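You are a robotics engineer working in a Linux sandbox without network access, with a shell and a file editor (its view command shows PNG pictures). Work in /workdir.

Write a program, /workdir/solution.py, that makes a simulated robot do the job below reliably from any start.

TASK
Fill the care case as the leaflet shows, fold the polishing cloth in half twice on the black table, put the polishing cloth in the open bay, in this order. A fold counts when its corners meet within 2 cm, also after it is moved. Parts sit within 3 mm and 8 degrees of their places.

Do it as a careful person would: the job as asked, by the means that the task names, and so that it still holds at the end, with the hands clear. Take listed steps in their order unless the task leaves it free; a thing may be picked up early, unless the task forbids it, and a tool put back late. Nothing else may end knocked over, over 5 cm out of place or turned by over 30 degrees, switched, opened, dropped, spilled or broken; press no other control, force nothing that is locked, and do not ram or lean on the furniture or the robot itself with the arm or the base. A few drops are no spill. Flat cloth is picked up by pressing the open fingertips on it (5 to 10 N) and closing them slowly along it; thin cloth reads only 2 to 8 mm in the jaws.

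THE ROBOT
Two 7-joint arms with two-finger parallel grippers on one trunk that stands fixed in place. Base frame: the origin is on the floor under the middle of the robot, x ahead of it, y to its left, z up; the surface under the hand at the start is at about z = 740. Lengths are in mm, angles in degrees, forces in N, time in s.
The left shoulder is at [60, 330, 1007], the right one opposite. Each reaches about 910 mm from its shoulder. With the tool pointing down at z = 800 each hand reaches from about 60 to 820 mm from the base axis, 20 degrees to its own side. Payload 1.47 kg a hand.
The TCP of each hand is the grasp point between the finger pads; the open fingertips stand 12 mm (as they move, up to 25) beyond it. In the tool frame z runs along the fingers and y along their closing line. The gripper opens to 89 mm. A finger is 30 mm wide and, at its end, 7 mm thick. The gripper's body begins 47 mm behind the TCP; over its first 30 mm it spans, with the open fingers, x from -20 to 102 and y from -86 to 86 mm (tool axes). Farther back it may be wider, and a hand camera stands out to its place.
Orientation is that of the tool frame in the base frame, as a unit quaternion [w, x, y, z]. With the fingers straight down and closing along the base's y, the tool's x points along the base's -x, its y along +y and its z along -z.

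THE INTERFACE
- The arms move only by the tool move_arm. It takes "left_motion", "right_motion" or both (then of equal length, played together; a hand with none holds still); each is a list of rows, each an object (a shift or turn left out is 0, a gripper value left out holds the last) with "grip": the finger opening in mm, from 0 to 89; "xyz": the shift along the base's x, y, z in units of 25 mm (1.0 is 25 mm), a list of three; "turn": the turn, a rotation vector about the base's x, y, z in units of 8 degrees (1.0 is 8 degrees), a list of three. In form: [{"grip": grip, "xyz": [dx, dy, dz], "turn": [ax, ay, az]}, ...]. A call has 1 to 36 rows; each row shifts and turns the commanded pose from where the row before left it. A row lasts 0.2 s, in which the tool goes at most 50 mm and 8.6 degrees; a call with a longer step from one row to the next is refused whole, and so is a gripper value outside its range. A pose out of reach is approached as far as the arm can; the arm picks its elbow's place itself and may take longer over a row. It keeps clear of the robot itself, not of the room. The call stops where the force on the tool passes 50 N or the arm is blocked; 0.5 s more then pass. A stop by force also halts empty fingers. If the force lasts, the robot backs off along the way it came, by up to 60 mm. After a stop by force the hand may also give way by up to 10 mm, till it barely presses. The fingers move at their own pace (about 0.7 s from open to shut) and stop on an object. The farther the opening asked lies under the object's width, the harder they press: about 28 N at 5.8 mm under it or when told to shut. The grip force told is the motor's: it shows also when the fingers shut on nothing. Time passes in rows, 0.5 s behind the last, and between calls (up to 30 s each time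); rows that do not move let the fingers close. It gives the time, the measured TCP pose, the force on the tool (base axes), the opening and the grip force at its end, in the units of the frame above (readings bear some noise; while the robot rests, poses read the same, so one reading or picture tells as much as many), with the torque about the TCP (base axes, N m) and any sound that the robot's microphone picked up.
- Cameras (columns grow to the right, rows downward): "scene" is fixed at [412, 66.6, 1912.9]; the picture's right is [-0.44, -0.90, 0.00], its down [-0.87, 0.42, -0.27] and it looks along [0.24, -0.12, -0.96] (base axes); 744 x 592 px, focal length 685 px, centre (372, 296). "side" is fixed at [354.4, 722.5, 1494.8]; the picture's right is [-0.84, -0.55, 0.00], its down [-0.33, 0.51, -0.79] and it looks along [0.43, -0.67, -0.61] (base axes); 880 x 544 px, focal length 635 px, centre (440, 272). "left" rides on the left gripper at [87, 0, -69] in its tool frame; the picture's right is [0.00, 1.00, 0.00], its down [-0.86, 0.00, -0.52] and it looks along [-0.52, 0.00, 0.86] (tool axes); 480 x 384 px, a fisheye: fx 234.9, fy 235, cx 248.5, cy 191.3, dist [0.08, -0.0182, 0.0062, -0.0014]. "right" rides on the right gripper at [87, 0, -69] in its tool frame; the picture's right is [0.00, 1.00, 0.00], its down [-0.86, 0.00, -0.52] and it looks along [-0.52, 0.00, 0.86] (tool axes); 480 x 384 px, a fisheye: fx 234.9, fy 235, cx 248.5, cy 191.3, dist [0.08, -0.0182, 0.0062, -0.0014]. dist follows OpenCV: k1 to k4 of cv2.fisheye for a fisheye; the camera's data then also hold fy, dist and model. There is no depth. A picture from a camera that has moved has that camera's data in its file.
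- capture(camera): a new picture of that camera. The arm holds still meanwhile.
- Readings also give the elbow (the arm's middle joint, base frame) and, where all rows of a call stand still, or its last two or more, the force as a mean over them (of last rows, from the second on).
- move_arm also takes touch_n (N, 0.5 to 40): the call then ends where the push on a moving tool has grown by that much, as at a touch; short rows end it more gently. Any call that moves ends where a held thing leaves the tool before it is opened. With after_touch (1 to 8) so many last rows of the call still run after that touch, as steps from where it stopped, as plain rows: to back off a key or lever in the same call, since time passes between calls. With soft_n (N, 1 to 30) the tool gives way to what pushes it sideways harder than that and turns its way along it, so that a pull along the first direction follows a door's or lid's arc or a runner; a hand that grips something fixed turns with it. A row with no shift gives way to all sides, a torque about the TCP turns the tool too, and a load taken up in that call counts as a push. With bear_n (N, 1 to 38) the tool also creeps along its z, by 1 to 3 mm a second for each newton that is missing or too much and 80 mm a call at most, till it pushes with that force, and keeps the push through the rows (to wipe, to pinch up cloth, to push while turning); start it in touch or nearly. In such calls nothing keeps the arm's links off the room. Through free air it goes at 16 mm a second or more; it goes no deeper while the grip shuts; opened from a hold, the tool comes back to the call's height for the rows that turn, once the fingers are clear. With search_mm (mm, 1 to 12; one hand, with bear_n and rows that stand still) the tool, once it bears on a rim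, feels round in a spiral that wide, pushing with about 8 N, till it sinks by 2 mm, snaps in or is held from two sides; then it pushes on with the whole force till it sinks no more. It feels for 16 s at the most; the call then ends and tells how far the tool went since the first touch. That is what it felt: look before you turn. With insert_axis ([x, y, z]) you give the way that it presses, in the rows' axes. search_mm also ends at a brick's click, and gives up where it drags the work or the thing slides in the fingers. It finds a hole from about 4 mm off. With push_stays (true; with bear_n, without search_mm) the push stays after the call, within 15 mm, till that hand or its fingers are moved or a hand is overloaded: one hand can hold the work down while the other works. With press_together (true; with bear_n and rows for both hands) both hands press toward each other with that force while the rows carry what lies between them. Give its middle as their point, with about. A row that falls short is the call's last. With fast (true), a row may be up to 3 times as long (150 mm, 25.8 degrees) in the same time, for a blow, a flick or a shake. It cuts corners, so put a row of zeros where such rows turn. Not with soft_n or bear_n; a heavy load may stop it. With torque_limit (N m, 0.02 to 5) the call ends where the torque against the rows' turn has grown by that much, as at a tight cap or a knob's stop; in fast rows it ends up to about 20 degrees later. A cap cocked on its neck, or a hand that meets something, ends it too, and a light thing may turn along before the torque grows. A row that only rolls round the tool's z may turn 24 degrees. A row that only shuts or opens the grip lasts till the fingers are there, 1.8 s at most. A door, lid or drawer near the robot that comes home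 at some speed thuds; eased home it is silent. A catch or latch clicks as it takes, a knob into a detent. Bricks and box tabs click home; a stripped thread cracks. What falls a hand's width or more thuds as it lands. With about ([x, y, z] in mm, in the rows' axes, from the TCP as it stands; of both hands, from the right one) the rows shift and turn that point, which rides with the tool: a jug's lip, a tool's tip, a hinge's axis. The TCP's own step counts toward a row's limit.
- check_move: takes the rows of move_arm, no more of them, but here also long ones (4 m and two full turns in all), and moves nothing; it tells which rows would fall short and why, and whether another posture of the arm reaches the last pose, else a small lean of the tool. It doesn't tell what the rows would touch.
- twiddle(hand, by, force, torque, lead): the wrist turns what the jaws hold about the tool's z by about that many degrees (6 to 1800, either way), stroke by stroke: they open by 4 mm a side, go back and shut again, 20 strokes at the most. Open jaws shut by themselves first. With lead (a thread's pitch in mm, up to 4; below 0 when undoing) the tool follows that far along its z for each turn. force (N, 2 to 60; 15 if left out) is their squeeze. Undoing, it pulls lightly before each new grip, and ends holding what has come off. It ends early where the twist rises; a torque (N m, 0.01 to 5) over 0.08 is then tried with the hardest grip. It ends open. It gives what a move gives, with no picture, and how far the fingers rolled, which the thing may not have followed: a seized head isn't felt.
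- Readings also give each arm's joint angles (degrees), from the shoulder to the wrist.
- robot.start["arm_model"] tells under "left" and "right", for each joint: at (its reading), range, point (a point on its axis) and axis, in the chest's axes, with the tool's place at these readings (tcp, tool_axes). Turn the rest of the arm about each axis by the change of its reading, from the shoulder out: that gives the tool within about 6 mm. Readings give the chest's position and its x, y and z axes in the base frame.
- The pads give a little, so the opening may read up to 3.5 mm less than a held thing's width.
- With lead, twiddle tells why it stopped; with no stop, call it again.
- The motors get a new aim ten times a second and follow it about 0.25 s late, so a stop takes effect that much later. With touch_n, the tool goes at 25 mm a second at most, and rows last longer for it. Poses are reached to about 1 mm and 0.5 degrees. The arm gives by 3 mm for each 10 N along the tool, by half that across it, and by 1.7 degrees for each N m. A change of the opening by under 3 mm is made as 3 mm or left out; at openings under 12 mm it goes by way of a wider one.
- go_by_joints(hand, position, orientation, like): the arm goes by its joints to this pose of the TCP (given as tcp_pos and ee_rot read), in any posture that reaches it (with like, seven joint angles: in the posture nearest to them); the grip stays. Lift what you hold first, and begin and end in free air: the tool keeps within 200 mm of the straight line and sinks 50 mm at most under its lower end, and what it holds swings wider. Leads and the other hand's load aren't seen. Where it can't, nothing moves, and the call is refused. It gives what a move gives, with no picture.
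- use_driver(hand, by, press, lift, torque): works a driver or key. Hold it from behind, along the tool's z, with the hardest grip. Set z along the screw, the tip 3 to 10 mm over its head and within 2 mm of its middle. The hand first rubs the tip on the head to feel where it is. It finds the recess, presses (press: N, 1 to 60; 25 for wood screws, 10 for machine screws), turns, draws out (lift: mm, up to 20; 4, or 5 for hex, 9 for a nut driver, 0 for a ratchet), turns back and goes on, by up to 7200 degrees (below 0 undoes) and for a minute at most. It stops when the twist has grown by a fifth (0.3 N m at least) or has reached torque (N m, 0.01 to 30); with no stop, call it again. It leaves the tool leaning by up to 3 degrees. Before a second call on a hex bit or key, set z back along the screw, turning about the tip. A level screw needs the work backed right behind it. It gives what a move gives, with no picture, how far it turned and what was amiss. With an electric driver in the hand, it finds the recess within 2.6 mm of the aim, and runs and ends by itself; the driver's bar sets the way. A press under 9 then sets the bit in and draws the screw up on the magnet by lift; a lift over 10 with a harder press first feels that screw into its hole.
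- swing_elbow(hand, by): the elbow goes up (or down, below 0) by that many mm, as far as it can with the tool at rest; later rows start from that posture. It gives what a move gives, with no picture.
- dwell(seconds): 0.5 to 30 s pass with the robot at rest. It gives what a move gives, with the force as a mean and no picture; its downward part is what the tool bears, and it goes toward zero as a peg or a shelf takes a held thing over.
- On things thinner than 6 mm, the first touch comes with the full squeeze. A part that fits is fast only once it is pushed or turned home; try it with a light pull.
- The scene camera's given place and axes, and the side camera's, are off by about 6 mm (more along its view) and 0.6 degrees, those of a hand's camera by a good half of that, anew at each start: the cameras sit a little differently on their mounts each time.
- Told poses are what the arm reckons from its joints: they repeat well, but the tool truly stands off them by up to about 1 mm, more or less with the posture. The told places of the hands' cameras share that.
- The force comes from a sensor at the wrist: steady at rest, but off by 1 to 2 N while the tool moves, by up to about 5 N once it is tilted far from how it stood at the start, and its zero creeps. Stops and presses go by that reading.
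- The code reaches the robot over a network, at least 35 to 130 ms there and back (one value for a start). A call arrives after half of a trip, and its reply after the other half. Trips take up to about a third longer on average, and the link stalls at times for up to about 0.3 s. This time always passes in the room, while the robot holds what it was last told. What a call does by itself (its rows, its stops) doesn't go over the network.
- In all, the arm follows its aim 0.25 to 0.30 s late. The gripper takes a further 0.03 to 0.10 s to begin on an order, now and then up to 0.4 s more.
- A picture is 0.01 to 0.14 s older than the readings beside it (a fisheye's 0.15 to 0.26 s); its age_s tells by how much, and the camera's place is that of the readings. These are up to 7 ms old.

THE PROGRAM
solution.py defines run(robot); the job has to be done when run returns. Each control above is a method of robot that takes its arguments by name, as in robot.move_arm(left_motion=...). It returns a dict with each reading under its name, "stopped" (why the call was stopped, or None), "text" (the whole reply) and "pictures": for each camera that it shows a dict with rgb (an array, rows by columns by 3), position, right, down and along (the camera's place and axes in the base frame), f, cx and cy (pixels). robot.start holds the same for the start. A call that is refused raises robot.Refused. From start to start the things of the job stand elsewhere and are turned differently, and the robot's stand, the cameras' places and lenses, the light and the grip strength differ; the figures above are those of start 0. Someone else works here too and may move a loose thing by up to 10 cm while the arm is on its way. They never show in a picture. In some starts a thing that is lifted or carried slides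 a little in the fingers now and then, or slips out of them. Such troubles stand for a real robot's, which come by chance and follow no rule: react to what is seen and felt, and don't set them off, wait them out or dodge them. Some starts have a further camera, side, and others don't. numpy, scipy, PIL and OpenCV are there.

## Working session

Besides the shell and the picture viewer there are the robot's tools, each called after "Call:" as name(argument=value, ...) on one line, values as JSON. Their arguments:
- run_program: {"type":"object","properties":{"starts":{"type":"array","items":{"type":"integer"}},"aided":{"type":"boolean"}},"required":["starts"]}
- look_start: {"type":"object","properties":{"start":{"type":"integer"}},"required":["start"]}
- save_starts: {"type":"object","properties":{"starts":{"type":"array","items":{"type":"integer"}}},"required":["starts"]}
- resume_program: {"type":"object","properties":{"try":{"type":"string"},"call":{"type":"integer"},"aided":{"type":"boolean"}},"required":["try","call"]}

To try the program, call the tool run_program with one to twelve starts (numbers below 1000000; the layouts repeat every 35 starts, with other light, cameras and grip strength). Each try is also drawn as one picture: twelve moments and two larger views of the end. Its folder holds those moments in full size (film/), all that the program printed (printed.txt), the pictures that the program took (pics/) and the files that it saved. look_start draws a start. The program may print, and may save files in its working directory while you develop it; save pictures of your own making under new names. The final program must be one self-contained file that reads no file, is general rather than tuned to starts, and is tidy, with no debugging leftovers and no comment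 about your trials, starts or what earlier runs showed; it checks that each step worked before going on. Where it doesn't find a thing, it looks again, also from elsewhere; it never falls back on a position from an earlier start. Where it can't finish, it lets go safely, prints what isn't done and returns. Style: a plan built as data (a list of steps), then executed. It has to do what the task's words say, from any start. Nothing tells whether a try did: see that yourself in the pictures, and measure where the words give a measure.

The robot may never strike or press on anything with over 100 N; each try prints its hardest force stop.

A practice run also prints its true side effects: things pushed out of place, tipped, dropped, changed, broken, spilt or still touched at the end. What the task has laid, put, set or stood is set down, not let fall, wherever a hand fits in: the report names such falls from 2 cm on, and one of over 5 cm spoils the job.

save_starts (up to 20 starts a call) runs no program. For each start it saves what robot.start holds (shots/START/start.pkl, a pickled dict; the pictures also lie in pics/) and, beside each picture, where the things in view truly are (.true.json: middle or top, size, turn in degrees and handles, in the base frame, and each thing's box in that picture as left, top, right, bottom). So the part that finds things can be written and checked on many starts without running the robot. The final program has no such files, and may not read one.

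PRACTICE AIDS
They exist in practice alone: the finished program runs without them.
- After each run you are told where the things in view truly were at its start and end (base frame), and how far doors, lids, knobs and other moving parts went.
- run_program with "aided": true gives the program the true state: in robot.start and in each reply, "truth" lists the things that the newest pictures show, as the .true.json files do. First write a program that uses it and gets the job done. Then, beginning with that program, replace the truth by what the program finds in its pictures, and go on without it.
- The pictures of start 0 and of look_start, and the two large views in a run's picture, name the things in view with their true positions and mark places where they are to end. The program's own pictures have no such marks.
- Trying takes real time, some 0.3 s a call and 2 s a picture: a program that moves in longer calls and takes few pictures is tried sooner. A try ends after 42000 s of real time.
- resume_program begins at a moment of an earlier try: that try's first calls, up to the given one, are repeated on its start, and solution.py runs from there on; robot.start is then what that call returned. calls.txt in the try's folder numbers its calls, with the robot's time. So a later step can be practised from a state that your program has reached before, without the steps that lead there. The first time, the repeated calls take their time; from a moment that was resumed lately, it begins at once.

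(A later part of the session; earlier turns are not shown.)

```bash
cd /workdir; cat src/f_cloth.py
```

```text
# ---------------------------------------------------------------- the cloth

CLOTH_Z = TABLE_Z + 1.0
CORNER_GAP, CORNER_FORCE, CORNER_DEPTH, CORNER_MARGIN = 44.0, 7.0, 38.0, 17.0
RIDGE_GAP, RIDGE_FORCE, RIDGE_LEAN = 44.0, 10.0, 22.0
HANG_Z = 1050.0
FINGER_END = 7.0
ONE_LAYER = 3.3
PATIENCE = 2
VIEW_DISTANCE = {1: 470.0, 2: 420.0, 4: 300.0}
OVERHANG, CLAMP_SPACING = 22.0, 120.0
CLAMP_LEANS, FAIR_LEAN, GOOD_LEAN = range(32, 7, -3), 17, 29
FLAP_FALL, LAY_HEIGHT, ARC_POWER, LAY_LEAN = 12.5, 14.0, 1.5, 20


@dataclass(frozen=True)
class Hold:
    """A way to pinch a corner, the hand's bearing once the cloth hangs, and the way (along x) in which it is laid."""
    pose: Pose
    yaw: float
    way: float
    cost: float


@dataclass(frozen=True)
class Grasp:
    """Holds for both hands. Where they are in each other's way, one pinches first and then leans aside."""
    holds: dict
    spacing: float
    aside: dict


def jaw_pose(lower_tip, yaw, lean, gap):
    """The pose of a hand that leans away from the robot and has its lower fingertip at a place."""
    closing = np.array([np.cos(np.radians(lean)), 0.0, np.sin(np.radians(lean))])
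    return Pose.by_tip(lower_tip + closing * gap / 2, yaw, [lean, 0.0], gap).raised(FINGER_END * closing[2])


class Cloth:
    """Spreads, folds and stows the cloth."""

    def __init__(self, bench):
        self.bench, self.body = bench, bench.body
        self.seen = None
        self.expected, self.layers = None, 1
        self.doubtful = []
        self.patience, self.least_slack, self.pull_way = 0, np.inf, 1
        self.best_cover, self.idle_rounds = 0.0, 0
        self.lengths = None
        self.open_side, self.corners_near = 1.0, False
        self.slid, self.stranded = False, False

    @cached_property
    def middle(self):
        """The middle of a free patch of table, left of the case, on which both hands can work the cloth."""
        room = self.bench.room
        first = np.array([room.near + 180.0, max(self.bench.things["case"][:, 1].max() + 235.0, 20.0)])
        places = first + np.array(list(itertools.product(range(0, 80, 10), range(0, 320, 10))))
        patch = Grid([10.0, 0.0], np.array([190.0, 215.0]), 10.0).xy.reshape(-1, 2)
        intrusion = np.maximum(-room.off_leaflet(at(places[:, None] + patch, TABLE_Z)).min(1), 0.0)
        return places[np.argmin(6.0 * intrusion + 0.3 * np.abs(places - [440.0, 0.0]).sum(1))]

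    @cached_property
    def lane(self):
        """The y of the strip of table on which the halved cloth is worked: as nearly between the arms as the case allows."""
        rim = self.bench.things["case"]
        return float(np.max(rim[rim[:, 0] < self.bench.room.near + 320.0, 1] + 90.0, initial=0.0))

    @property
    def bay(self):
        case = self.bench.room.case
        return Frame(case.to_room([0.0, BAY_Y]), case.yaw)

    # -- looking

    def expect(self, xy, layers=1):
        """The cloth has been handled; the next look at it goes to this place, if one is known."""
        self.seen, self.expected, self.layers = None, xy, layers

    @property
    def sheet(self):
        self.seen = self.seen or self.survey()
        return self.seen

    def survey(self):
        """Look at the whole cloth with the right hand's camera."""
        body, room = self.body, self.bench.room
        for farther in (0.0, 40.0, 80.0, 120.0):
            if self.expected is None:
                outline, _ = find_cloth(self.bench.overlook(), room, cell=2.0)
                self.expected = self.middle if outline is None else box_around(outline)[0].xy
            floor = FLOOR_Z if room.case.outside(self.expected, CASE_HALF) < 0.0 else TABLE_Z
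            level = floor + max(3.0, 1.6 * self.layers)
            body.park(["left"])
            view = body.look_from("right", body.viewpoint("right", at(self.expected, level), VIEW_DISTANCE[self.layers] + farther))
            outline, whole = find_cloth(view, room, level)
            if whole:
                return Sheet(view, outline)
            self.expect(None if outline is None else box_around(outline)[0].xy)
        raise Trouble("the cloth is not wholly in view")

    @property
    def corners(self):
        """The folded cloth's corners. An end that droops over the table's edge looks short, and is reckoned from the other."""
        corners = self.sheet.vertices.copy()
        sides = corners[[0, 3]] - corners[1:3]
        seen = np.linalg.norm(sides, axis=1)
        if self.lengths is None or corners[:, 0].min() > self.bench.room.near - 5.0:
            self.lengths = seen
        corners[[0, 3]] = corners[1:3] + sides * np.maximum(self.lengths / seen, 1.0)[:, None]
        return corners

    def lies_flat(self):
        """While smoothing still helps, less slack is put up with."""
        if self.patience:
            return np.abs(self.sheet.lacks).max() < 7.0 and abs(self.sheet.shear) < 6.0
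        return misfit(self.sheet.whole_tips, [CLOTH, CLOTH[::-1]]) < 9.5

    def lies_folded(self, sizes, play):
        """A fold that was found good is judged less strictly while the cloth has only been slid since.

        One that lies where it can't be slid is of no use.
        """
        if self.stranded:
            return False
        play += 8.0 * self.slid
        droops = self.lengths is not None and self.sheet.tips[:, 0].min() < self.bench.room.near - 10.0
        return misfit(self.corners if droops else self.sheet.tips, sizes + [size[::-1] for size in sizes]) < play

    def lies_halved(self):
        return self.lies_folded([size / [2, 1] + [-2.0, 3.0] for size in (CLOTH, CLOTH[::-1])], 14.0)

    def lies_quartered(self):
        return self.lies_folded([CLOTH / 2 - 2.0], 18.0)

    def owed_turn(self, layers):
        """The turn that brings an end of the halved cloth, or the four corners of the folded one, toward the robot."""
        if layers == 2:
            return self.open_side * 90.0 * (self.sheet.sides[1] > self.sheet.sides[0])
        return 0.0 if self.corners_near else 180.0

    def overhangs(self, layers):
        """Whether the cloth lies in the lane, with its near end standing evenly over the table's edge."""
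        room = self.bench.room
        if self.owed_turn(layers) or not (self.lies_halved() if layers == 2 else self.lies_quartered()):
            return False
        room.near = find_near_edge(self.sheet.view, room, self.lane)
        ends = self.corners[[0, 3]]
        lacks = OVERHANG - (room.near - ends[:, 0])
        return abs(lacks.mean()) < 5.0 and np.ptp(lacks) < 8.0 and abs(ends[:, 1].mean() - self.lane) < 12.0

    def lies_in_bay(self):
        return self.sheet.cover < 0.34 and self.bay.outside(self.sheet.centre, BAY_HALF / 2) < 0.0

    def clears_walls(self):
        return self.lies_in_bay() and self.bay.outside(self.sheet.outline, BAY_HALF).max() < 4.0

    # -- handling

    def rub(self, gap, stages, force):
        """Bear on the cloth while the hands go through stages, each an opening and the poses at its end."""
        poses, grips = {h: [self.body.aim[h]] for h in stages[0][1]}, [gap]
        for end_gap, ends in stages:
            begins, begin_gap = {h: p[-1] for h, p in poses.items()}, grips[-1]
            count = max(abs(end_gap - begin_gap) / 7.7, *(max(norm(p.pos[:2] - begins[h].pos[:2]) / 10.0,
                                                              abs(p.yaw - begins[h].yaw) / 5.0) for h, p in ends.items()))
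            for share in np.linspace(0.0, 1.0, int(np.clip(np.ceil(count), 2, 28 // len(stages))) + 1)[1:]:
                grips.append(begin_gap + share * (end_gap - begin_gap))
                for hand, end in ends.items():
                    poses[hand].append(begins[hand].toward(end.at_height(begins[hand].pos[2]), share))
        self.body.press({h: [p.raised(tip_length(g)) for p, g in zip(way + way[-1:] * 2, grips + grips[-1:] * 2)]
                         for h, way in poses.items()}, grips + grips[-1:] * 2, force)

    def pinch(self, poses, gap, force):
        """Press the open fingertips on the cloth, close them along it and lift a little."""
        body = self.body
        self.bench.approach(poses, gap, self.travel_height(poses))
        self.rub(gap, [(0.0, poses)], force)
        body.move({h: Pose.by_tip(p.tip(gap), p.yaw, p.lean).raised(20.0) for h, p in poses.items()}, speed=60.0, rest=2)
        if not all(self.holds(h) for h in poses):
            raise Trouble("the fingers closed without the cloth")

    def travel_height(self, poses):
        from_afar = any(norm(self.body.aim[h].pos[:2] - p.pos[:2]) > 100.0 for h, p in poses.items())
        return CLEAR_Z if from_afar else TABLE_Z + 60.0

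    def holds(self, hand):
        return 0.7 < self.body.gap(hand) < 22.0

    def carry(self, ways, speed, **options):
        """Take the fingertips along ways, each a list of places with the hand's bearing there."""
        return self.body.move({h: [self.body.reaching(h, tip, yaw) for tip, yaw in way] for h, way in ways.items()},
                              speed=speed, **options)

    def carry_both(self, stations, y, yaws, speed, leans=None, **options):
        """Take both hands side by side through stations, each an x, a height and a spacing."""
        stations = stations[:1] + [station for a, b in itertools.pairwise(stations) for station in np.linspace(a, b, 4)[1:]]
        return self.body.move({h: [self.body.reaching(h, [x, y + SIDE[h] * spacing / 2, z], yaws[h],
                                                      lean=leans[h] if leans else np.zeros(2))
                                   for x, z, spacing in stations] for h in HANDS}, speed=speed, **options)

    def let_go(self):
        """Lay down what is held of the cloth on the free patch, and lift the hands off it."""
        body = self.body
        self.expect(None)
        tips = {h: body.aim[h].tip() for h in HANDS if self.holds(h)}
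        try:
            if any(tip[2] > TABLE_Z + 45.0 or not self.bench.room.free(tip, 10.0) for tip in tips.values()):
                here, there = np.mean(list(tips.values()), 0)[:2], self.middle + [60.0, 0.0]
                way = [(here, 1010.0), (there - [130.0, 0.0], 1010.0), (there, TABLE_Z + 20.0)]
                self.corners_near = False
                self.carry({h: [(at(tip[:2] + xy - here, z), body.aim[h].yaw) for xy, z in way] for h, tip in tips.items()}, 160.0)
        finally:
            if tips:
                body.set_grip(list(tips), [45.0])
        body.rise(HANDS, CLEAR_Z)

    # -- spreading it

    def open_out(self):
        """One round toward a flat cloth: smooth it if little is amiss, else hang it by two places and lay it anew."""
        cover = self.sheet.cover
        self.lengths, self.slid, self.stranded = None, False, False
        if self.patience and cover > 0.7:
            self.smooth()
            return
        self.patience = 0
        self.best_cover, self.idle_rounds = (cover, 0) if cover > self.best_cover + 0.02 else (self.best_cover, self.idle_rounds + 1)
        stuck = self.idle_rounds >= 3 and cover < 0.7
        grasp = None if stuck or self.bench.room.case.outside(self.sheet.centre, CASE_HALF) < 0.0 else self.choose_grasp()
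        if grasp is None:
            self.best_cover = 0.0
            self.fetch()
            return
        poses = {h: hold.pose for h, hold in grasp.holds.items()}
        self.doubtful += [(pose.tip()[:2], 0.5) for pose in poses.values()]
        for hand, aside in grasp.aside.items():
            self.body.park([OTHER[hand]])
            self.pinch({hand: poses.pop(hand)}, CORNER_GAP, CORNER_FORCE)
            self.body.move({hand: aside})
        self.pinch(poses, CORNER_GAP, CORNER_FORCE)
        self.lay(grasp.holds, self.hang(grasp))

    def fetch(self):
        """Pinch the cloth with one hand, wherever it lies, and lay it on the free patch."""
        room, sheet = self.bench.room, self.sheet
        in_case = room.case.outside(sheet.centre, CASE_HALF) < 0.0
        spots = at(np.linspace(sheet.centre, self.bay.xy, 4), FLOOR_Z + 1.0) if in_case else at(
            sheet.ring[::40] + [45.0 * unit(sheet.centre - xy) for xy in sheet.ring[::40]], CLOTH_Z)
        hand = "right" if in_case or sheet.centre[1] < 150.0 else "left"
        yaws = [(0, self.bay.yaw + turn) for turn in range(0, 360, 90)]
        pose = next((p for spot in spots if room.inside(spot) > 35.0
                     for p in self.bench.stances(hand, spot, yaws, CORNER_GAP)), None)
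        if pose is None:
            raise Trouble("the cloth is out of reach")
        self.body.park([OTHER[hand]])
        self.pinch({hand: pose}, CORNER_GAP, CORNER_FORCE)
        way = heading(-SIDE[hand] * 90.0)
        stations = [(pose.tip(), 1080.0), (self.middle - 110.0 * way - [30.0, 0.0], 1080.0),
                    (self.middle + 70.0 * way - [30.0, 0.0], TABLE_Z + 25.0)]
        self.carry({hand: [(at(xy, z), pose.yaw) for xy, z in stations]}, 200.0)
        self.set_down([hand], way)

    def corner_holds(self, hand, corner, way):
        """The ways to pinch a corner of a cloth that is to be laid this way, the best first.

        A ridge along the hem between the hands lets the cloth hang widest and is easily spread again.
        """
        hem, side = (heading(bearing(-corner.out) + SIDE[hand] * way * turn) for turn in (45.0, -45.0))
        turn = wrap(-SIDE[hand] * 90.0 - bearing(hem))
        out = self.body.outward(hand, self.middle + [0.0, SIDE[hand] * 130.0])
        for cost, closing, inset in ((0.0, side, CORNER_DEPTH * side + CORNER_MARGIN * hem),
                                     (0.5, hem, CORNER_DEPTH * hem + CORNER_MARGIN * side), (0.6, corner.out, -46.0 * corner.out)):
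            yaws = sorted((wrap(bearing(closing) + turn + quarter) for quarter in (90.0, -90.0)), key=lambda yaw: -SIDE[hand] * yaw)
            for yaw in yaws:
                pose = next(self.bench.stances(hand, at(corner.xy + inset, CLOTH_Z), [(0, yaw - turn)], CORNER_GAP, 21), None)
                if pose and abs(pose.yaw + turn - out) < ROLL_RANGE:
                    yield Hold(pose, pose.yaw + turn, way, cost)

    def worth(self, corner):
        """A corner that was just held may be bunched, and one that felt thick is none of the cloth's own."""
        return (corner.score + 0.1) * min((trust for xy, trust in self.doubtful if norm(corner.xy - xy) < 65.0), default=1.0)

    def kinship(self, first, second, way):
        """How likely two corners share a hem that runs clockwise (way 1) or counterclockwise from the first."""
        distance, girth = norm(first.xy - second.xy), len(self.sheet.ring)
        around = way * (first.along - second.along) % girth
        if distance < 100.0 or around > 0.55 * girth:
            return 0.0
        if distance > CLOTH.max() + 12.0 or around > CLOTH.max() + 30.0:
            return 0.15
        if np.take(self.sheet.bends, first.along - way * np.arange(around), mode="wrap").min() < -28.0:
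            return 0.35
        if around < distance + 15.0:
< truncated lines 297-406 >
...+ 25.0) for tip, shift in zip(sheet.tips[ends], shifts)]
            for yaw in (60.0, 100.0, 10.0):
                pulled = {h: body.reaching(h, goal, SIDE[h] * yaw).raised(-25.0) for h, goal in zip(HANDS, goals)}
                if (self.bench.room.inside(sheet.tips[ends] + shifts).min() > 6.0
                        and min(self.bench.clearance(pose, 0.0) for pose in pulled.values()) > 3.0):
                    self.bench.approach({h: pulled[h].shifted(-at(shift, 0.0)) for h, shift in zip(HANDS, shifts)}, 0.0)
                    self.rub(0.0, [(0.0, pulled)], 3.0)
                    body.rise(HANDS, TABLE_Z + 60.0)
                    self.expect(sheet.tips.mean(0))
                    if self.sheet.slack < self.least_slack - 3.0:
                        self.patience = PATIENCE
                    return

    # -- folding it

    def halve(self):
        """Pinch the cloth's cross line at both ends, lift it so that the halves hang together, and lay it down.

        Shear sets the upper half off a little along the fold. The cloth will be turned so that the lower half, which
        goes round the outside of the second fold, is the longer one at the end that is carried over.
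        """
        body = self.body
        tips = self.sheet.whole_tips
        depth = (sides_of(tips) + self.sheet.lacks)[0]
        middles = tips[:2].mean(0) - tips[2:].mean(0)
        square = across(self.sheet.vertices[1:3].mean(0) - self.sheet.vertices[[0, 3]].mean(0))
        line, spacing = 0.3 * unit(middles) + 0.7 * unit(square), norm(middles) - 32.0
        options = [self.bench.stances(h, at(tips.mean(0) + SIDE[h] * unit(line) * spacing / 2, CLOTH_Z),
                                      [(0, bearing(line)), (0, bearing(-line))], RIDGE_GAP) for h in HANDS]
        pairs = sorted(itertools.product(*(itertools.islice(o, 20) for o in options)),
                       key=lambda pair: sum(norm(p.lean) ** 2 for p in pair))
        poses = next((dict(zip(HANDS, p)) for p in pairs if body.apart(dict(zip(HANDS, p)), RIDGE_GAP)), None)
        if poses is None:
            raise Trouble("the hands do not fit at the cloth's cross line")
        self.patience, self.least_slack, self.best_cover = PATIENCE, np.inf, 0.0
        self.open_side = 1.0 if 0.6 * self.sheet.shear > 0.15 * (depth - CLOTH.mean()) else -1.0
        self.pinch(poses, RIDGE_GAP, RIDGE_FORCE)
        x, y = self.middle
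        leg, end = depth / 2 - 15.0, x - 70.0
        yaws = {h: poses[h].yaw + 90.0 - bearing(line) for h in HANDS}
        leans = {h: poses[h].lean + [RIDGE_LEAN, 0.0] for h in HANDS}

        def follow(stations, **options):
            self.carry_both([(end + s, TABLE_Z + z, spacing) for s, z in stations], y, yaws, 120.0, leans, **options)

        body.move({h: body.lifted(h, body.aim[h], leg + 5.0) for h in HANDS}, speed=120.0)
        follow([(215.0, leg + 25.0)], rest=2)
        follow([(200.0, leg + 2.0), (155.0, leg - 12.0), (110.0, leg - 42.0), (60.0, leg - 85.0), (15.0, 14.0), (0.0, 12.0)])
        body.set_grip(HANDS, [26.0])
        follow([(-18.0, 20.0), (-48.0, 22.0), (-55.0, 80.0)])
        self.expect(np.array([end + 45.0, y]), 2)
        self.doubtful = []

    def slide(self, here, there, offsets, level):
        """Slide the folded cloth from one frame to another under the open fingertips, both equally low all the way."""
        body = self.body
        for lean, hand, offset in itertools.product(sorted(range(-18, 19, 6), key=abs), ("right", "left"), offsets):
            turns = 360.0 * round((body.outward(hand, here.xy) - offset - (here.yaw + there.yaw) / 2) / 360.0)
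            start, end = (Pose.by_tip(at(frame.xy, level), frame.yaw + offset + turns, lean * heading(frame.yaw + offset), OPEN)
                          for frame in (here, there))
            if all(body.reaches(hand, pose) and body.spans(hand, pose.raised(25.0)) and self.bench.clearance(pose, OPEN) > 3.0
                   for pose in (start, start.toward(end, 0.5), end)):
                body.park([OTHER[hand]])
                self.bench.approach({hand: start}, OPEN)
                self.rub(OPEN, [(OPEN, {hand: end})], 4.0)
                body.rise([hand], level + 60.0)
                return
        self.stranded = True
        raise Trouble("the folded cloth is out of reach")

    def slide_to_edge(self, layers):
        """First turn the folded cloth, wholly on the table; then push its end out over the table's edge."""
        near, corners, turn = self.bench.room.near, self.corners, self.owed_turn(layers)
        here = Frame(corners.mean(0), bearing(corners[0] - corners[3]) - 90.0)
        if turn:
            reach = norm(corners[0] - corners[2]) / 2
            y = max(self.lane, self.bench.things["case"][:, 1].max() + reach + 8.0)
            there = Frame(np.array([near + reach + 5.0, y]), turn + 5.0 * np.sign(turn))
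        else:
            there = Frame(np.array([near - OVERHANG + norm(corners[[0, 3]].mean(0) - here.xy), self.lane]), 0.0)
        lengthwise = (0.0, 180.0) if turn else (90.0, -90.0)
        self.slide(here, there, lengthwise if layers == 2 else (-45.0, 45.0, -135.0, 135.0), CLOTH_Z + layers)
        self.expect(there.xy, layers)
        self.lengths, self.corners_near, self.slid = None if turn else self.lengths, layers == 4, True

    def clamp_paths(self, grips, lean):
        """The poses and openings with which hands, each at a y and with a bearing, get at the overhanging end.

        The lower finger goes down before the end and comes up under it; then the upper one closes on it.
        """
        near = self.bench.room.near
        depth = min(32.0, OPEN * np.sin(np.radians(lean)) - 7.0)
        back = max(OVERHANG - depth * np.tan(np.radians(lean)), 5.0)
        stages = [*((-OVERHANG - 10.0, z, OPEN) for z in (6.0, -depth / 2, -depth)), (-back - 8.0, -depth, OPEN),
                  *np.linspace([-back, -depth, OPEN], [-5.0, 0.0, 57.0], 5),
                  *((-2.0, 0.0, gap) for gap in np.linspace(50.0, 15.0, 6)), (-3.0, 2.0, 7.0), (-4.0, 4.0, 0.0), (-4.0, 4.0, 0.0)]
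        return ({h: [Pose.by_tip([near + 30.0, y, CLEAR_Z], yaw, [12.0, 0.0])]
                 + [jaw_pose(np.array([near + x, y, TABLE_Z + z]), yaw, lean, gap) for x, z, gap in stages]
                 for h, (y, yaw) in grips.items()}, [gap for _, _, gap in stages])

    def clamp_lean(self, grips):
        """How far the hands can lean at the table's edge, close as it is to the trunk; zero if not far enough."""
        return next((lean for lean in CLAMP_LEANS if self.body.could(
            {h: [path[k] for k in (0, 1, 3, 5, -1)] for h, path in self.clamp_paths(grips, lean)[0].items()})), 0.0)

    def clamp(self, choices, enough):
        """Clamp the overhanging end by its faces with the first choice of grips that can lean enough; return it and its lean."""
        body = self.body
        body.rise(HANDS, CLEAR_Z)
        body.park(list(filter(body.is_wound, HANDS)))
        lean, choice = max(((self.clamp_lean(grips), k) for k, grips in enumerate(choices)), key=lambda pair: min(pair[0], enough))
        if not lean:
            raise Trouble("the table's edge is too close to the trunk")
        paths, gaps = self.clamp_paths(choices[choice], lean)
        body.move({h: path[0] for h, path in paths.items()}, grip=OPEN)
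        body.move({h: path[1] for h, path in paths.items()}, speed=160.0)
        body.work({h: path[1:10] for h, path in paths.items()}, gaps[:9])
        body.work({h: path[10:] for h, path in paths.items()}, gaps[9:])
        if not all(self.holds(h) for h in paths):
            body.work({h: path[:0:-1] for h, path in paths.items()}, gaps[::-1])
            raise Trouble("the fingers closed without the cloth")
        self.lengths, self.slid = None, False
        return choice, lean

    def unclamp(self, hands, way):
        """Open a little and draw the fingers out from under the cloth's end, which falls flat that way."""
        body = self.body
        body.set_grip(hands, [26.0])
        body.move({h: [body.aim[h].shifted(at(along * way, up)) for along, up in ((20.0, 10.0), (24.0, 48.0))] for h in hands}, speed=80.0)
        body.rise(hands, CLEAR_Z)

    def quarter(self):
        """Clamp the halved cloth's near end, with both hands where they fit, and carry it over onto the far end."""
        body, corners = self.body, self.corners
        y, width = corners[[0, 3], 1].mean(), corners[0, 1] - corners[3, 1]
        length, flaps = (corners[1:3, 0] - corners[[0, 3], 0]).mean(), self.bench.room.near - corners[[0, 3], 0]
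        choices = [{h: (y + SIDE[h] * CLAMP_SPACING / 2, SIDE[h] * 90.0) for h in HANDS}, {"right": (y + 45.0 * self.open_side, 90.0)}]
        self.corners_near = False
        choice, lean = self.clamp(choices, FAIR_LEAN)
        grips = choices[choice]

        def poses(stations, lowest=0.0):
            """Each station is an x, a height, a lean, a shift along y, and by how much the left corner leads.

            The right hand stays above a lowest height where its camera has to pass over the parts.
            """
            return {h: [Pose.by_tip([x + lead * (place - y) / width, place + aside, TABLE_Z + max(z, lowest * (h == "right"))],
                                    yaw - np.degrees(lead / width), [lean, 0.0]) for x, z, lean, aside, lead in stations]
                    for h, (place, yaw) in grips.items()}

        height = length / 2 - OVERHANG + 8.0
        start = self.bench.room.near - 4.0 - np.clip(corners[1:3, 0].mean() - 600.0 + 0.5 * y, 6.0, height - 44.0)
        backs = [poses([(start, 8.0, lean, 0.0, 0.0)]) for lean in (min(lean, 20.0), 14.0, 8.0)]
        body.move(next(filter(body.could, backs), backs[-1]), speed=60.0, rest=2)
        if not all(self.holds(h) for h in grips):
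            raise Trouble("the fingers closed without the cloth")
        top = start + height - 10.0
        body.move(poses([(start + 22.0, 32.0, 14.0, 0.0, 0.0), (top, height, 3.0, 0.0, 0.0)]), speed=100.0, rest=2)
        far = self.far_end(top + 40.0)
        left, right = far[:, 0] - flaps - FLAP_FALL
        goal, aside, lead = (left + right) / 2, far[:, 1].mean() - y, left - right
        lean = next((-lean for lean in range(LAY_LEAN, -20, -2)
                     if all(body.spans(h, way[0]) for h, way in poses([(goal + 24.0, 62.0, -lean, aside, lead)]).items())), 20.0)
        angles = np.linspace(0.0, np.pi / 2, 9)[1:]
        arc = [(top + on * (goal - top), LAY_HEIGHT + up * (height - LAY_HEIGHT), 3.0 + on * (lean - 3.0), min(3.0 * on, 1.0) * aside, on * lead)
               for on, up in np.abs([np.sin(angles), np.cos(angles)]).T ** (2.0 / ARC_POWER)]
        onward = arc[-3:] + [(goal + 24.0, LAY_HEIGHT + 10.0, lean, aside, lead)]
        lowest = next((z for z in LAY_HEIGHT + np.arange(0.0, 30.0, 4.0) if self.bench.is_clear(poses(onward, z)["right"], 26.0)), 44.0)
        body.move(poses(arc, lowest), speed=80.0)
        self.unclamp(list(grips), heading(0.0))
        self.expect(far.mean(0) - [75.0, 0.0], 4)

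    def far_end(self, beyond):
        """The left and right corner of the end that lies on the table, as seen by the right hand that holds the other end."""
        view = self.body.look("right")
        outline, _ = find_cloth(view, self.bench.room, TABLE_Z + 3.0)
        if outline is None or (outline[:, 0] > beyond).sum() < 200:
            raise Trouble("the cloth's far end is not in view")
        return Sheet(view, outline[outline[:, 0] > beyond]).vertices[1:3]

    # -- stowing it

    def landings(self, aside):
        """The best way to draw the cloth over a wall into the bay with the camera to either side, the better one first.

        Each is the hand's bearing at the table's edge, the way in which it draws, and its poses on that way.
        """
        body, options = self.body, []
        slope = [(-200.0, RIM_Z + 160.0), (-190.0, RIM_Z + 100.0), (-150.0, RIM_Z + 35.0), (-105.0, RIM_Z - 5.0),
                 (-60.0, FLOOR_Z + 14.0), (0.0, FLOOR_Z + 13.0)]
        for turn, side, lean in itertools.product((0.0, 90.0, 180.0), (90.0, -90.0), range(-15, 26, 5)):
            way = heading(self.bay.yaw + turn)
            tip = at(self.bay.xy + 44.0 * way + aside * across(-way), FLOOR_Z + 13.0)
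            out = body.outward("right", tip)
            yaw = out + wrap(bearing(-way) + side - out)
            last = body.reaching("right", tip + [0.0, 0.0, 30.0], yaw, lean=-lean * way).raised(-30.0)
            path = [body.lifted("right", last.shifted(at(along * way, 0.0)), z - tip[2]) for along, z in slope]
            if (abs(yaw - out) < ROLL_RANGE and last.lean @ heading(out) < 26.0 and all(body.spans("right", pose) for pose in path)
                    and min(self.bench.clearance(pose, 5.0) for pose in path) > 3.0
                    and min(self.bench.clearance(pose, 26.0) for pose in (last, last.shifted(at(20.0 * way, 10.0)))) > 3.0):
                options.append((abs(last.lean @ way + 22.0) + abs(last.lean @ across(way)) + abs(yaw - side) / 40.0, side, way, path))
        if not options:
            raise Trouble("the hand does not fit into the bay")
        options.sort(key=lambda option: option[0])
        return [next(option[1:] for option in options if option[1] == side) for side in dict.fromkeys(option[1] for option in options)]

    def stow(self):
        """Clamp the folded cloth by its loose corners, draw it over the case's wall into the bay and leave it there."""
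        body, corners = self.body, self.corners
        y = corners[3, 1] + 35.0 if self.open_side > 0.0 else corners[0, 1] - 35.0
        self.bench.check_case()
        landings = self.landings(y - corners[[0, 3], 1].mean())
        side, way, path = landings[self.clamp([{"right": (y, side)} for side, _, _ in landings], GOOD_LEAN)[0]]
        body.move({"right": Pose.by_tip(body.aim["right"].tip() + [90.0, 0.0, 135.0], side, [12.0, 0.0])}, speed=120.0, rest=2)
        if not self.holds("right"):
            raise Trouble("the fingers closed without the cloth")
        lifted = body.aim["right"].raised(RIM_Z + 220.0 - body.aim["right"].tip()[2])
        above = body.reaching("right", at(self.bay.xy, RIM_Z + 220.0), path[0].yaw)
        body.move({"right": lifted}, speed=160.0)
        if not body.could({"right": [above, *path]}):
            body.unwind("right", lifted)
        body.move({"right": [above, path[0]]}, speed=160.0)
        body.move({"right": path[1:]}, speed=80.0)
        if not self.holds("right"):
            raise Trouble("the cloth left the fingers")
        self.unclamp(["right"], way)
        self.expect(self.bay.xy, 4)

    def centre_in_bay(self):
        """Slide the cloth to the bay's middle, square to its walls."""
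        here = self.sheet.frame
        there = Frame(self.bay.xy, here.yaw + wrap(self.bay.yaw - here.yaw, 90.0))
        self.slide(here, there, (-45.0, 45.0, -135.0, 135.0), FLOOR_Z + 8.0)
        self.expect(there.xy, 4)
```

```bash
cd /workdir; sed -n 295,408p src/f_cloth.py; cat src/g_plan.py
```

```text
            return 0.35
        if around < distance + 15.0:
            return np.interp(distance, CLOTH.min() - [35.0, 15.0], [0.5, 1.5])
        return 1.0

    def pairs(self):
        """Places for the left and the right hand, each pair with the way to lay the cloth and with its promise."""
        corners = sorted(self.sheet.corners(), key=self.worth, reverse=True)[:6]
        for (first, second), way in itertools.product(itertools.permutations(corners, 2), (1, -1)):
            yield self.worth(first) * self.worth(second) * self.kinship(first, second, way), first, second, way
        for corner, way in itertools.product(corners, (1, -1)):
            for point in self.sheet.hem_points(corner, way) if corner.score > 0.3 else ():
                value = 0.8 * self.worth(corner) * self.worth(point)
                yield value, point, corner, way
                yield value, corner, point, -way

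    def hanging_poses(self, holds, spacing):
        x, y = self.middle
        return {h: self.body.reaching(h, [x - 90.0 * hold.way, y + SIDE[h] * spacing / 2, HANG_Z + 10.0], hold.yaw)
                for h, hold in holds.items()}

    def arranged(self, holds, slack):
        """The least awkward grasp with these holds in which the hands keep clear of each other, and its cost."""
        body = self.body
        poses = {h: hold.pose for h, hold in holds.items()}
        spacing = float(np.clip(norm(poses["left"].tip() - poses["right"].tip()) + 0.4 * slack, 125.0, 240.0))
        ends = self.hanging_poses(holds, spacing)
        asides = [(0.0, {})] + sorted(
            ((0.1 + shift / 250.0, {h: Pose.by_tip(poses[h].tip() + [0.0, SIDE[h] * shift, 35.0], poses[h].yaw, [0.0, -SIDE[h] * 34.0])})
             for h in HANDS for shift in (0.0, 30.0, 60.0)), key=lambda aside: aside[0])
        for cost, aside in asides:
            starts = {**poses, **aside}
            if (all(body.spans(h, pose) and self.bench.clearance(pose, 5.0) > 5.0 for h, pose in aside.items())
                    and all(body.apart({h: starts[h].toward(ends[h], share) for h in HANDS}, CORNER_GAP * (share == 0.0))
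                            for share in np.linspace(0.0, 1.0, 5))):
                return cost, Grasp(holds, spacing, aside)
        return 1.0, None

    def choose_grasp(self):
        """The most promising grasp. When nothing was gained twice, a flap lies along a side: then take a side's ends."""
        best, chosen = 0.0, None
        for value, first, second, way in sorted(self.pairs(), key=lambda pair: -pair[0]):
            leftward = unit(first.xy - second.xy)[1]
            if self.idle_rounds % 3 == 2 and leftward > 0.7:
                value *= 0.3
            if value <= best or leftward < -0.6:
                continue
            slack = way * (first.along - second.along) % len(self.sheet.ring) - norm(first.xy - second.xy)
            for pair in itertools.product(self.corner_holds("left", first, way), self.corner_holds("right", second, way)):
                promise = value * np.prod([0.95 - 0.5 * hold.cost + 0.05 * way for hold in pair])
                cost, grasp = self.arranged(dict(zip(HANDS, pair)), slack) if promise > best else (1.0, None)
                if promise * (1.0 - cost) > best:
                    best, chosen = promise * (1.0 - cost), grasp
        return chosen

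    def hang(self, grasp):
        """Hang the cloth taut between the hands and return their spacing."""
        body = self.body
        poses = self.hanging_poses(grasp.holds, grasp.spacing)
        body.move({h: [body.lifted(h, body.aim[h], 70.0), poses[h]] for h in HANDS})
        body.move(self.hanging_poses(grasp.holds, CLOTH.max()), speed=25.0, touch_n=2.0)
        if not all(self.holds(h) for h in HANDS):
            raise Trouble("a corner left the fingers")
        return norm(body.aim["left"].tip() - body.aim["right"].tip()) - 4.0

    def lay(self, holds, spacing):
        """Lay the hanging cloth by drawing it along the table; a last step back lays the held hem outward."""
        x, y = self.middle
        way = holds["left"].way
        yaws = {h: holds[h].yaw for h in HANDS}
        begin, end = x - 90.0 * way, x + 85.0 if way > 0 else self.bench.room.near + 90.0
        start = next((s for s in begin - way * np.arange(135.0 if way > 0 else 95.0, 0.0, -5.0) if all(self.body.spans(
            h, self.body.reaching(h, [s, y + SIDE[h] * spacing / 2, HANG_Z], yaws[h])) for h in HANDS)), begin)
        slope = [(begin, HANG_Z + 10.0), (start, HANG_Z), (start + way * 25.0, 995.0), (end - way * 70.0, 822.0), (end, TABLE_Z + 44.0)]
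        self.carry_both([(s, z, spacing) for s, z in slope], y, yaws, 200.0)
        self.carry_both([(end - way * 38.0, TABLE_Z + 9.0, spacing)], y, yaws, 80.0)
        self.set_down(HANDS, np.array([way, 0.0]))
        self.patience, self.least_slack, self.pull_way = PATIENCE, np.inf, way

    def set_down(self, hands, way):
        """Spread the pinched ridges under light pressure, then draw the cloth on a little, which takes the slack out."""
        body = self.body
        self.doubtful = [(body.aim[h].tip()[:2] + 50.0 * way, 0.6 if body.gap(h) < ONE_LAYER else 0.2) for h in hands]
        body.move({h: body.lifted(h, body.aim[h], TABLE_Z + 6.0 - body.aim[h].tip()[2]) for h in hands}, speed=80.0)
        closings = {h: heading(body.aim[h].yaw + 90.0) for h in hands}
        spread = {h: body.aim[h].shifted(at(c * (c @ way) * CORNER_GAP / 2, 0.0)) for h, c in closings.items()}
        drawn = {h: p.shifted(at(34.0 * way + [0.0, SIDE[h] * 5.0], 0.0)) for h, p in spread.items()}
        stages = [poses for poses in (spread, drawn) if all(body.spans(h, p, -4.0) for h, p in poses.items())]
        self.rub(0.0, [(CORNER_GAP, poses) for poses in stages or [{h: body.aim[h] for h in hands}]], 4.0)
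        body.rise(hands, TABLE_Z + 80.0)
        self.expect(self.middle)

    def pulls(self):
        """Corners for the left and the right hand, with how to draw each: along the short diagonal, or a hem outward."""
        tips, lacks, shear = self.sheet.whole_tips, self.sheet.lacks, self.sheet.shear
        if lacks.max() < 9.0 and abs(shear) > 5.0:
            ends = [1, 3] if shear > 0.0 else [0, 2]
            yield ends, [(abs(shear) / 4 + 2.5) * unit(tips[k] - self.sheet.centre) for k in ends]
        for way in (self.pull_way, -self.pull_way):
            ends, backs, hem = ([1, 2], [0, 3], 1) if way > 0 else ([0, 3], [1, 2], 3)
            self.pull_way = -way
            for most in (50.0, 30.0, 15.0):
                yield ends, [np.clip(lacks[side] + 10.0, 10.0, most) * unit(tips[end] - tips[back])
                             + np.clip(lacks[hem] / 2 + 5.0, 5.0, 20.0) * unit(tips[end] - tips[other])
                             for side, end, back, other in zip((0, 2), ends, backs, ends[::-1])]

    def smooth(self):
        """Press on two corners and draw them outward, which takes the slack out."""
        body, sheet = self.body, self.sheet
        self.patience, self.least_slack = self.patience - 1, min(self.least_slack, sheet.slack)
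        for ends, shifts in self.pulls():
            goals = [at(tip + 20.0 * unit(sheet.centre - tip) + shift, CLOTH_Z + 25.0) for tip, shift in zip(sheet.tips[ends], shifts)]
            for yaw in (60.0, 100.0, 10.0):
                pulled = {h: body.reaching(h, goal, SIDE[h] * yaw).raised(-25.0) for h, goal in zip(HANDS, goals)}


# ---------------------------------------------------------------- the plan

@dataclass(frozen=True)
class Step:
    """Work that is done until its check holds, so many times at most.

    A chained step starts from what the step before it achieved; if that is lost, the plan goes back to it.
    """
    name: str
    work: Callable
    check: Callable
    tries: int
    let_go: Callable
    chained: bool = False


def make_plan(bench):
    kit, cloth = Kit(bench), Cloth(bench)
    kit_step, cloth_step = partial(Step, let_go=kit.let_go), partial(Step, let_go=cloth.let_go, chained=True)
    return [
        kit_step("find the case", bench.find_case, lambda: bench.room is not None, 3),
        kit_step("find the parts", kit.take_stock, lambda: bool(kit.places), 2),
        *(kit_step(f"seat the {part.name}", partial(kit.advance, part), partial(kit.is_seated, part), 20) for part in PARTS),
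        cloth_step("spread the cloth", cloth.open_out, cloth.lies_flat, 45, chained=False),
        cloth_step("fold the cloth", cloth.halve, cloth.lies_halved, 6),
        cloth_step("slide the halved cloth to the edge", partial(cloth.slide_to_edge, 2), partial(cloth.overhangs, 2), 14),
        cloth_step("fold the cloth again", cloth.quarter, cloth.lies_quartered, 5),
        cloth_step("slide the folded cloth to the edge", partial(cloth.slide_to_edge, 4), partial(cloth.overhangs, 4), 14),
        cloth_step("put the cloth in the bay", cloth.stow, cloth.lies_in_bay, 5),
        cloth_step("draw the cloth off the bay's walls", cloth.centre_in_bay, cloth.clears_walls, 2)]


def attempt(action, name, *remedies):
    """The action's result. After a trouble it is false, and the remedies are tried till one of them gets through."""
    try:
        return action()
    except Exception as trouble:
        print(f"{name}: {trouble}")
    if remedies:
        attempt(remedies[0], "letting go", *remedies[1:])
    return False


def execute(plan):
    """Carry out the steps in their order. Returns those that are not done."""
    def do(action, step):
        return attempt(action, step.name, step.let_go, step.let_go)

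    tries_left, i = [step.tries for step in plan], 0
    while i < len(plan):
        step = plan[i]
        if do(step.check, step):
            i += 1
        elif not tries_left[i]:
            break
        elif step.chained and not do(plan[i - 1].check, plan[i - 1]):
            i -= 1
        else:
            tries_left[i] -= 1
            do(step.work, step)
    return plan[i:]


def run(robot):
    bench = Bench(robot)
    left_over = execute(make_plan(bench))
    attempt(bench.body.park, "take the hands away", bench.body.park)
    print("Not done: " + "; ".join(step.name for step in left_over) if left_over else "All done.")
```

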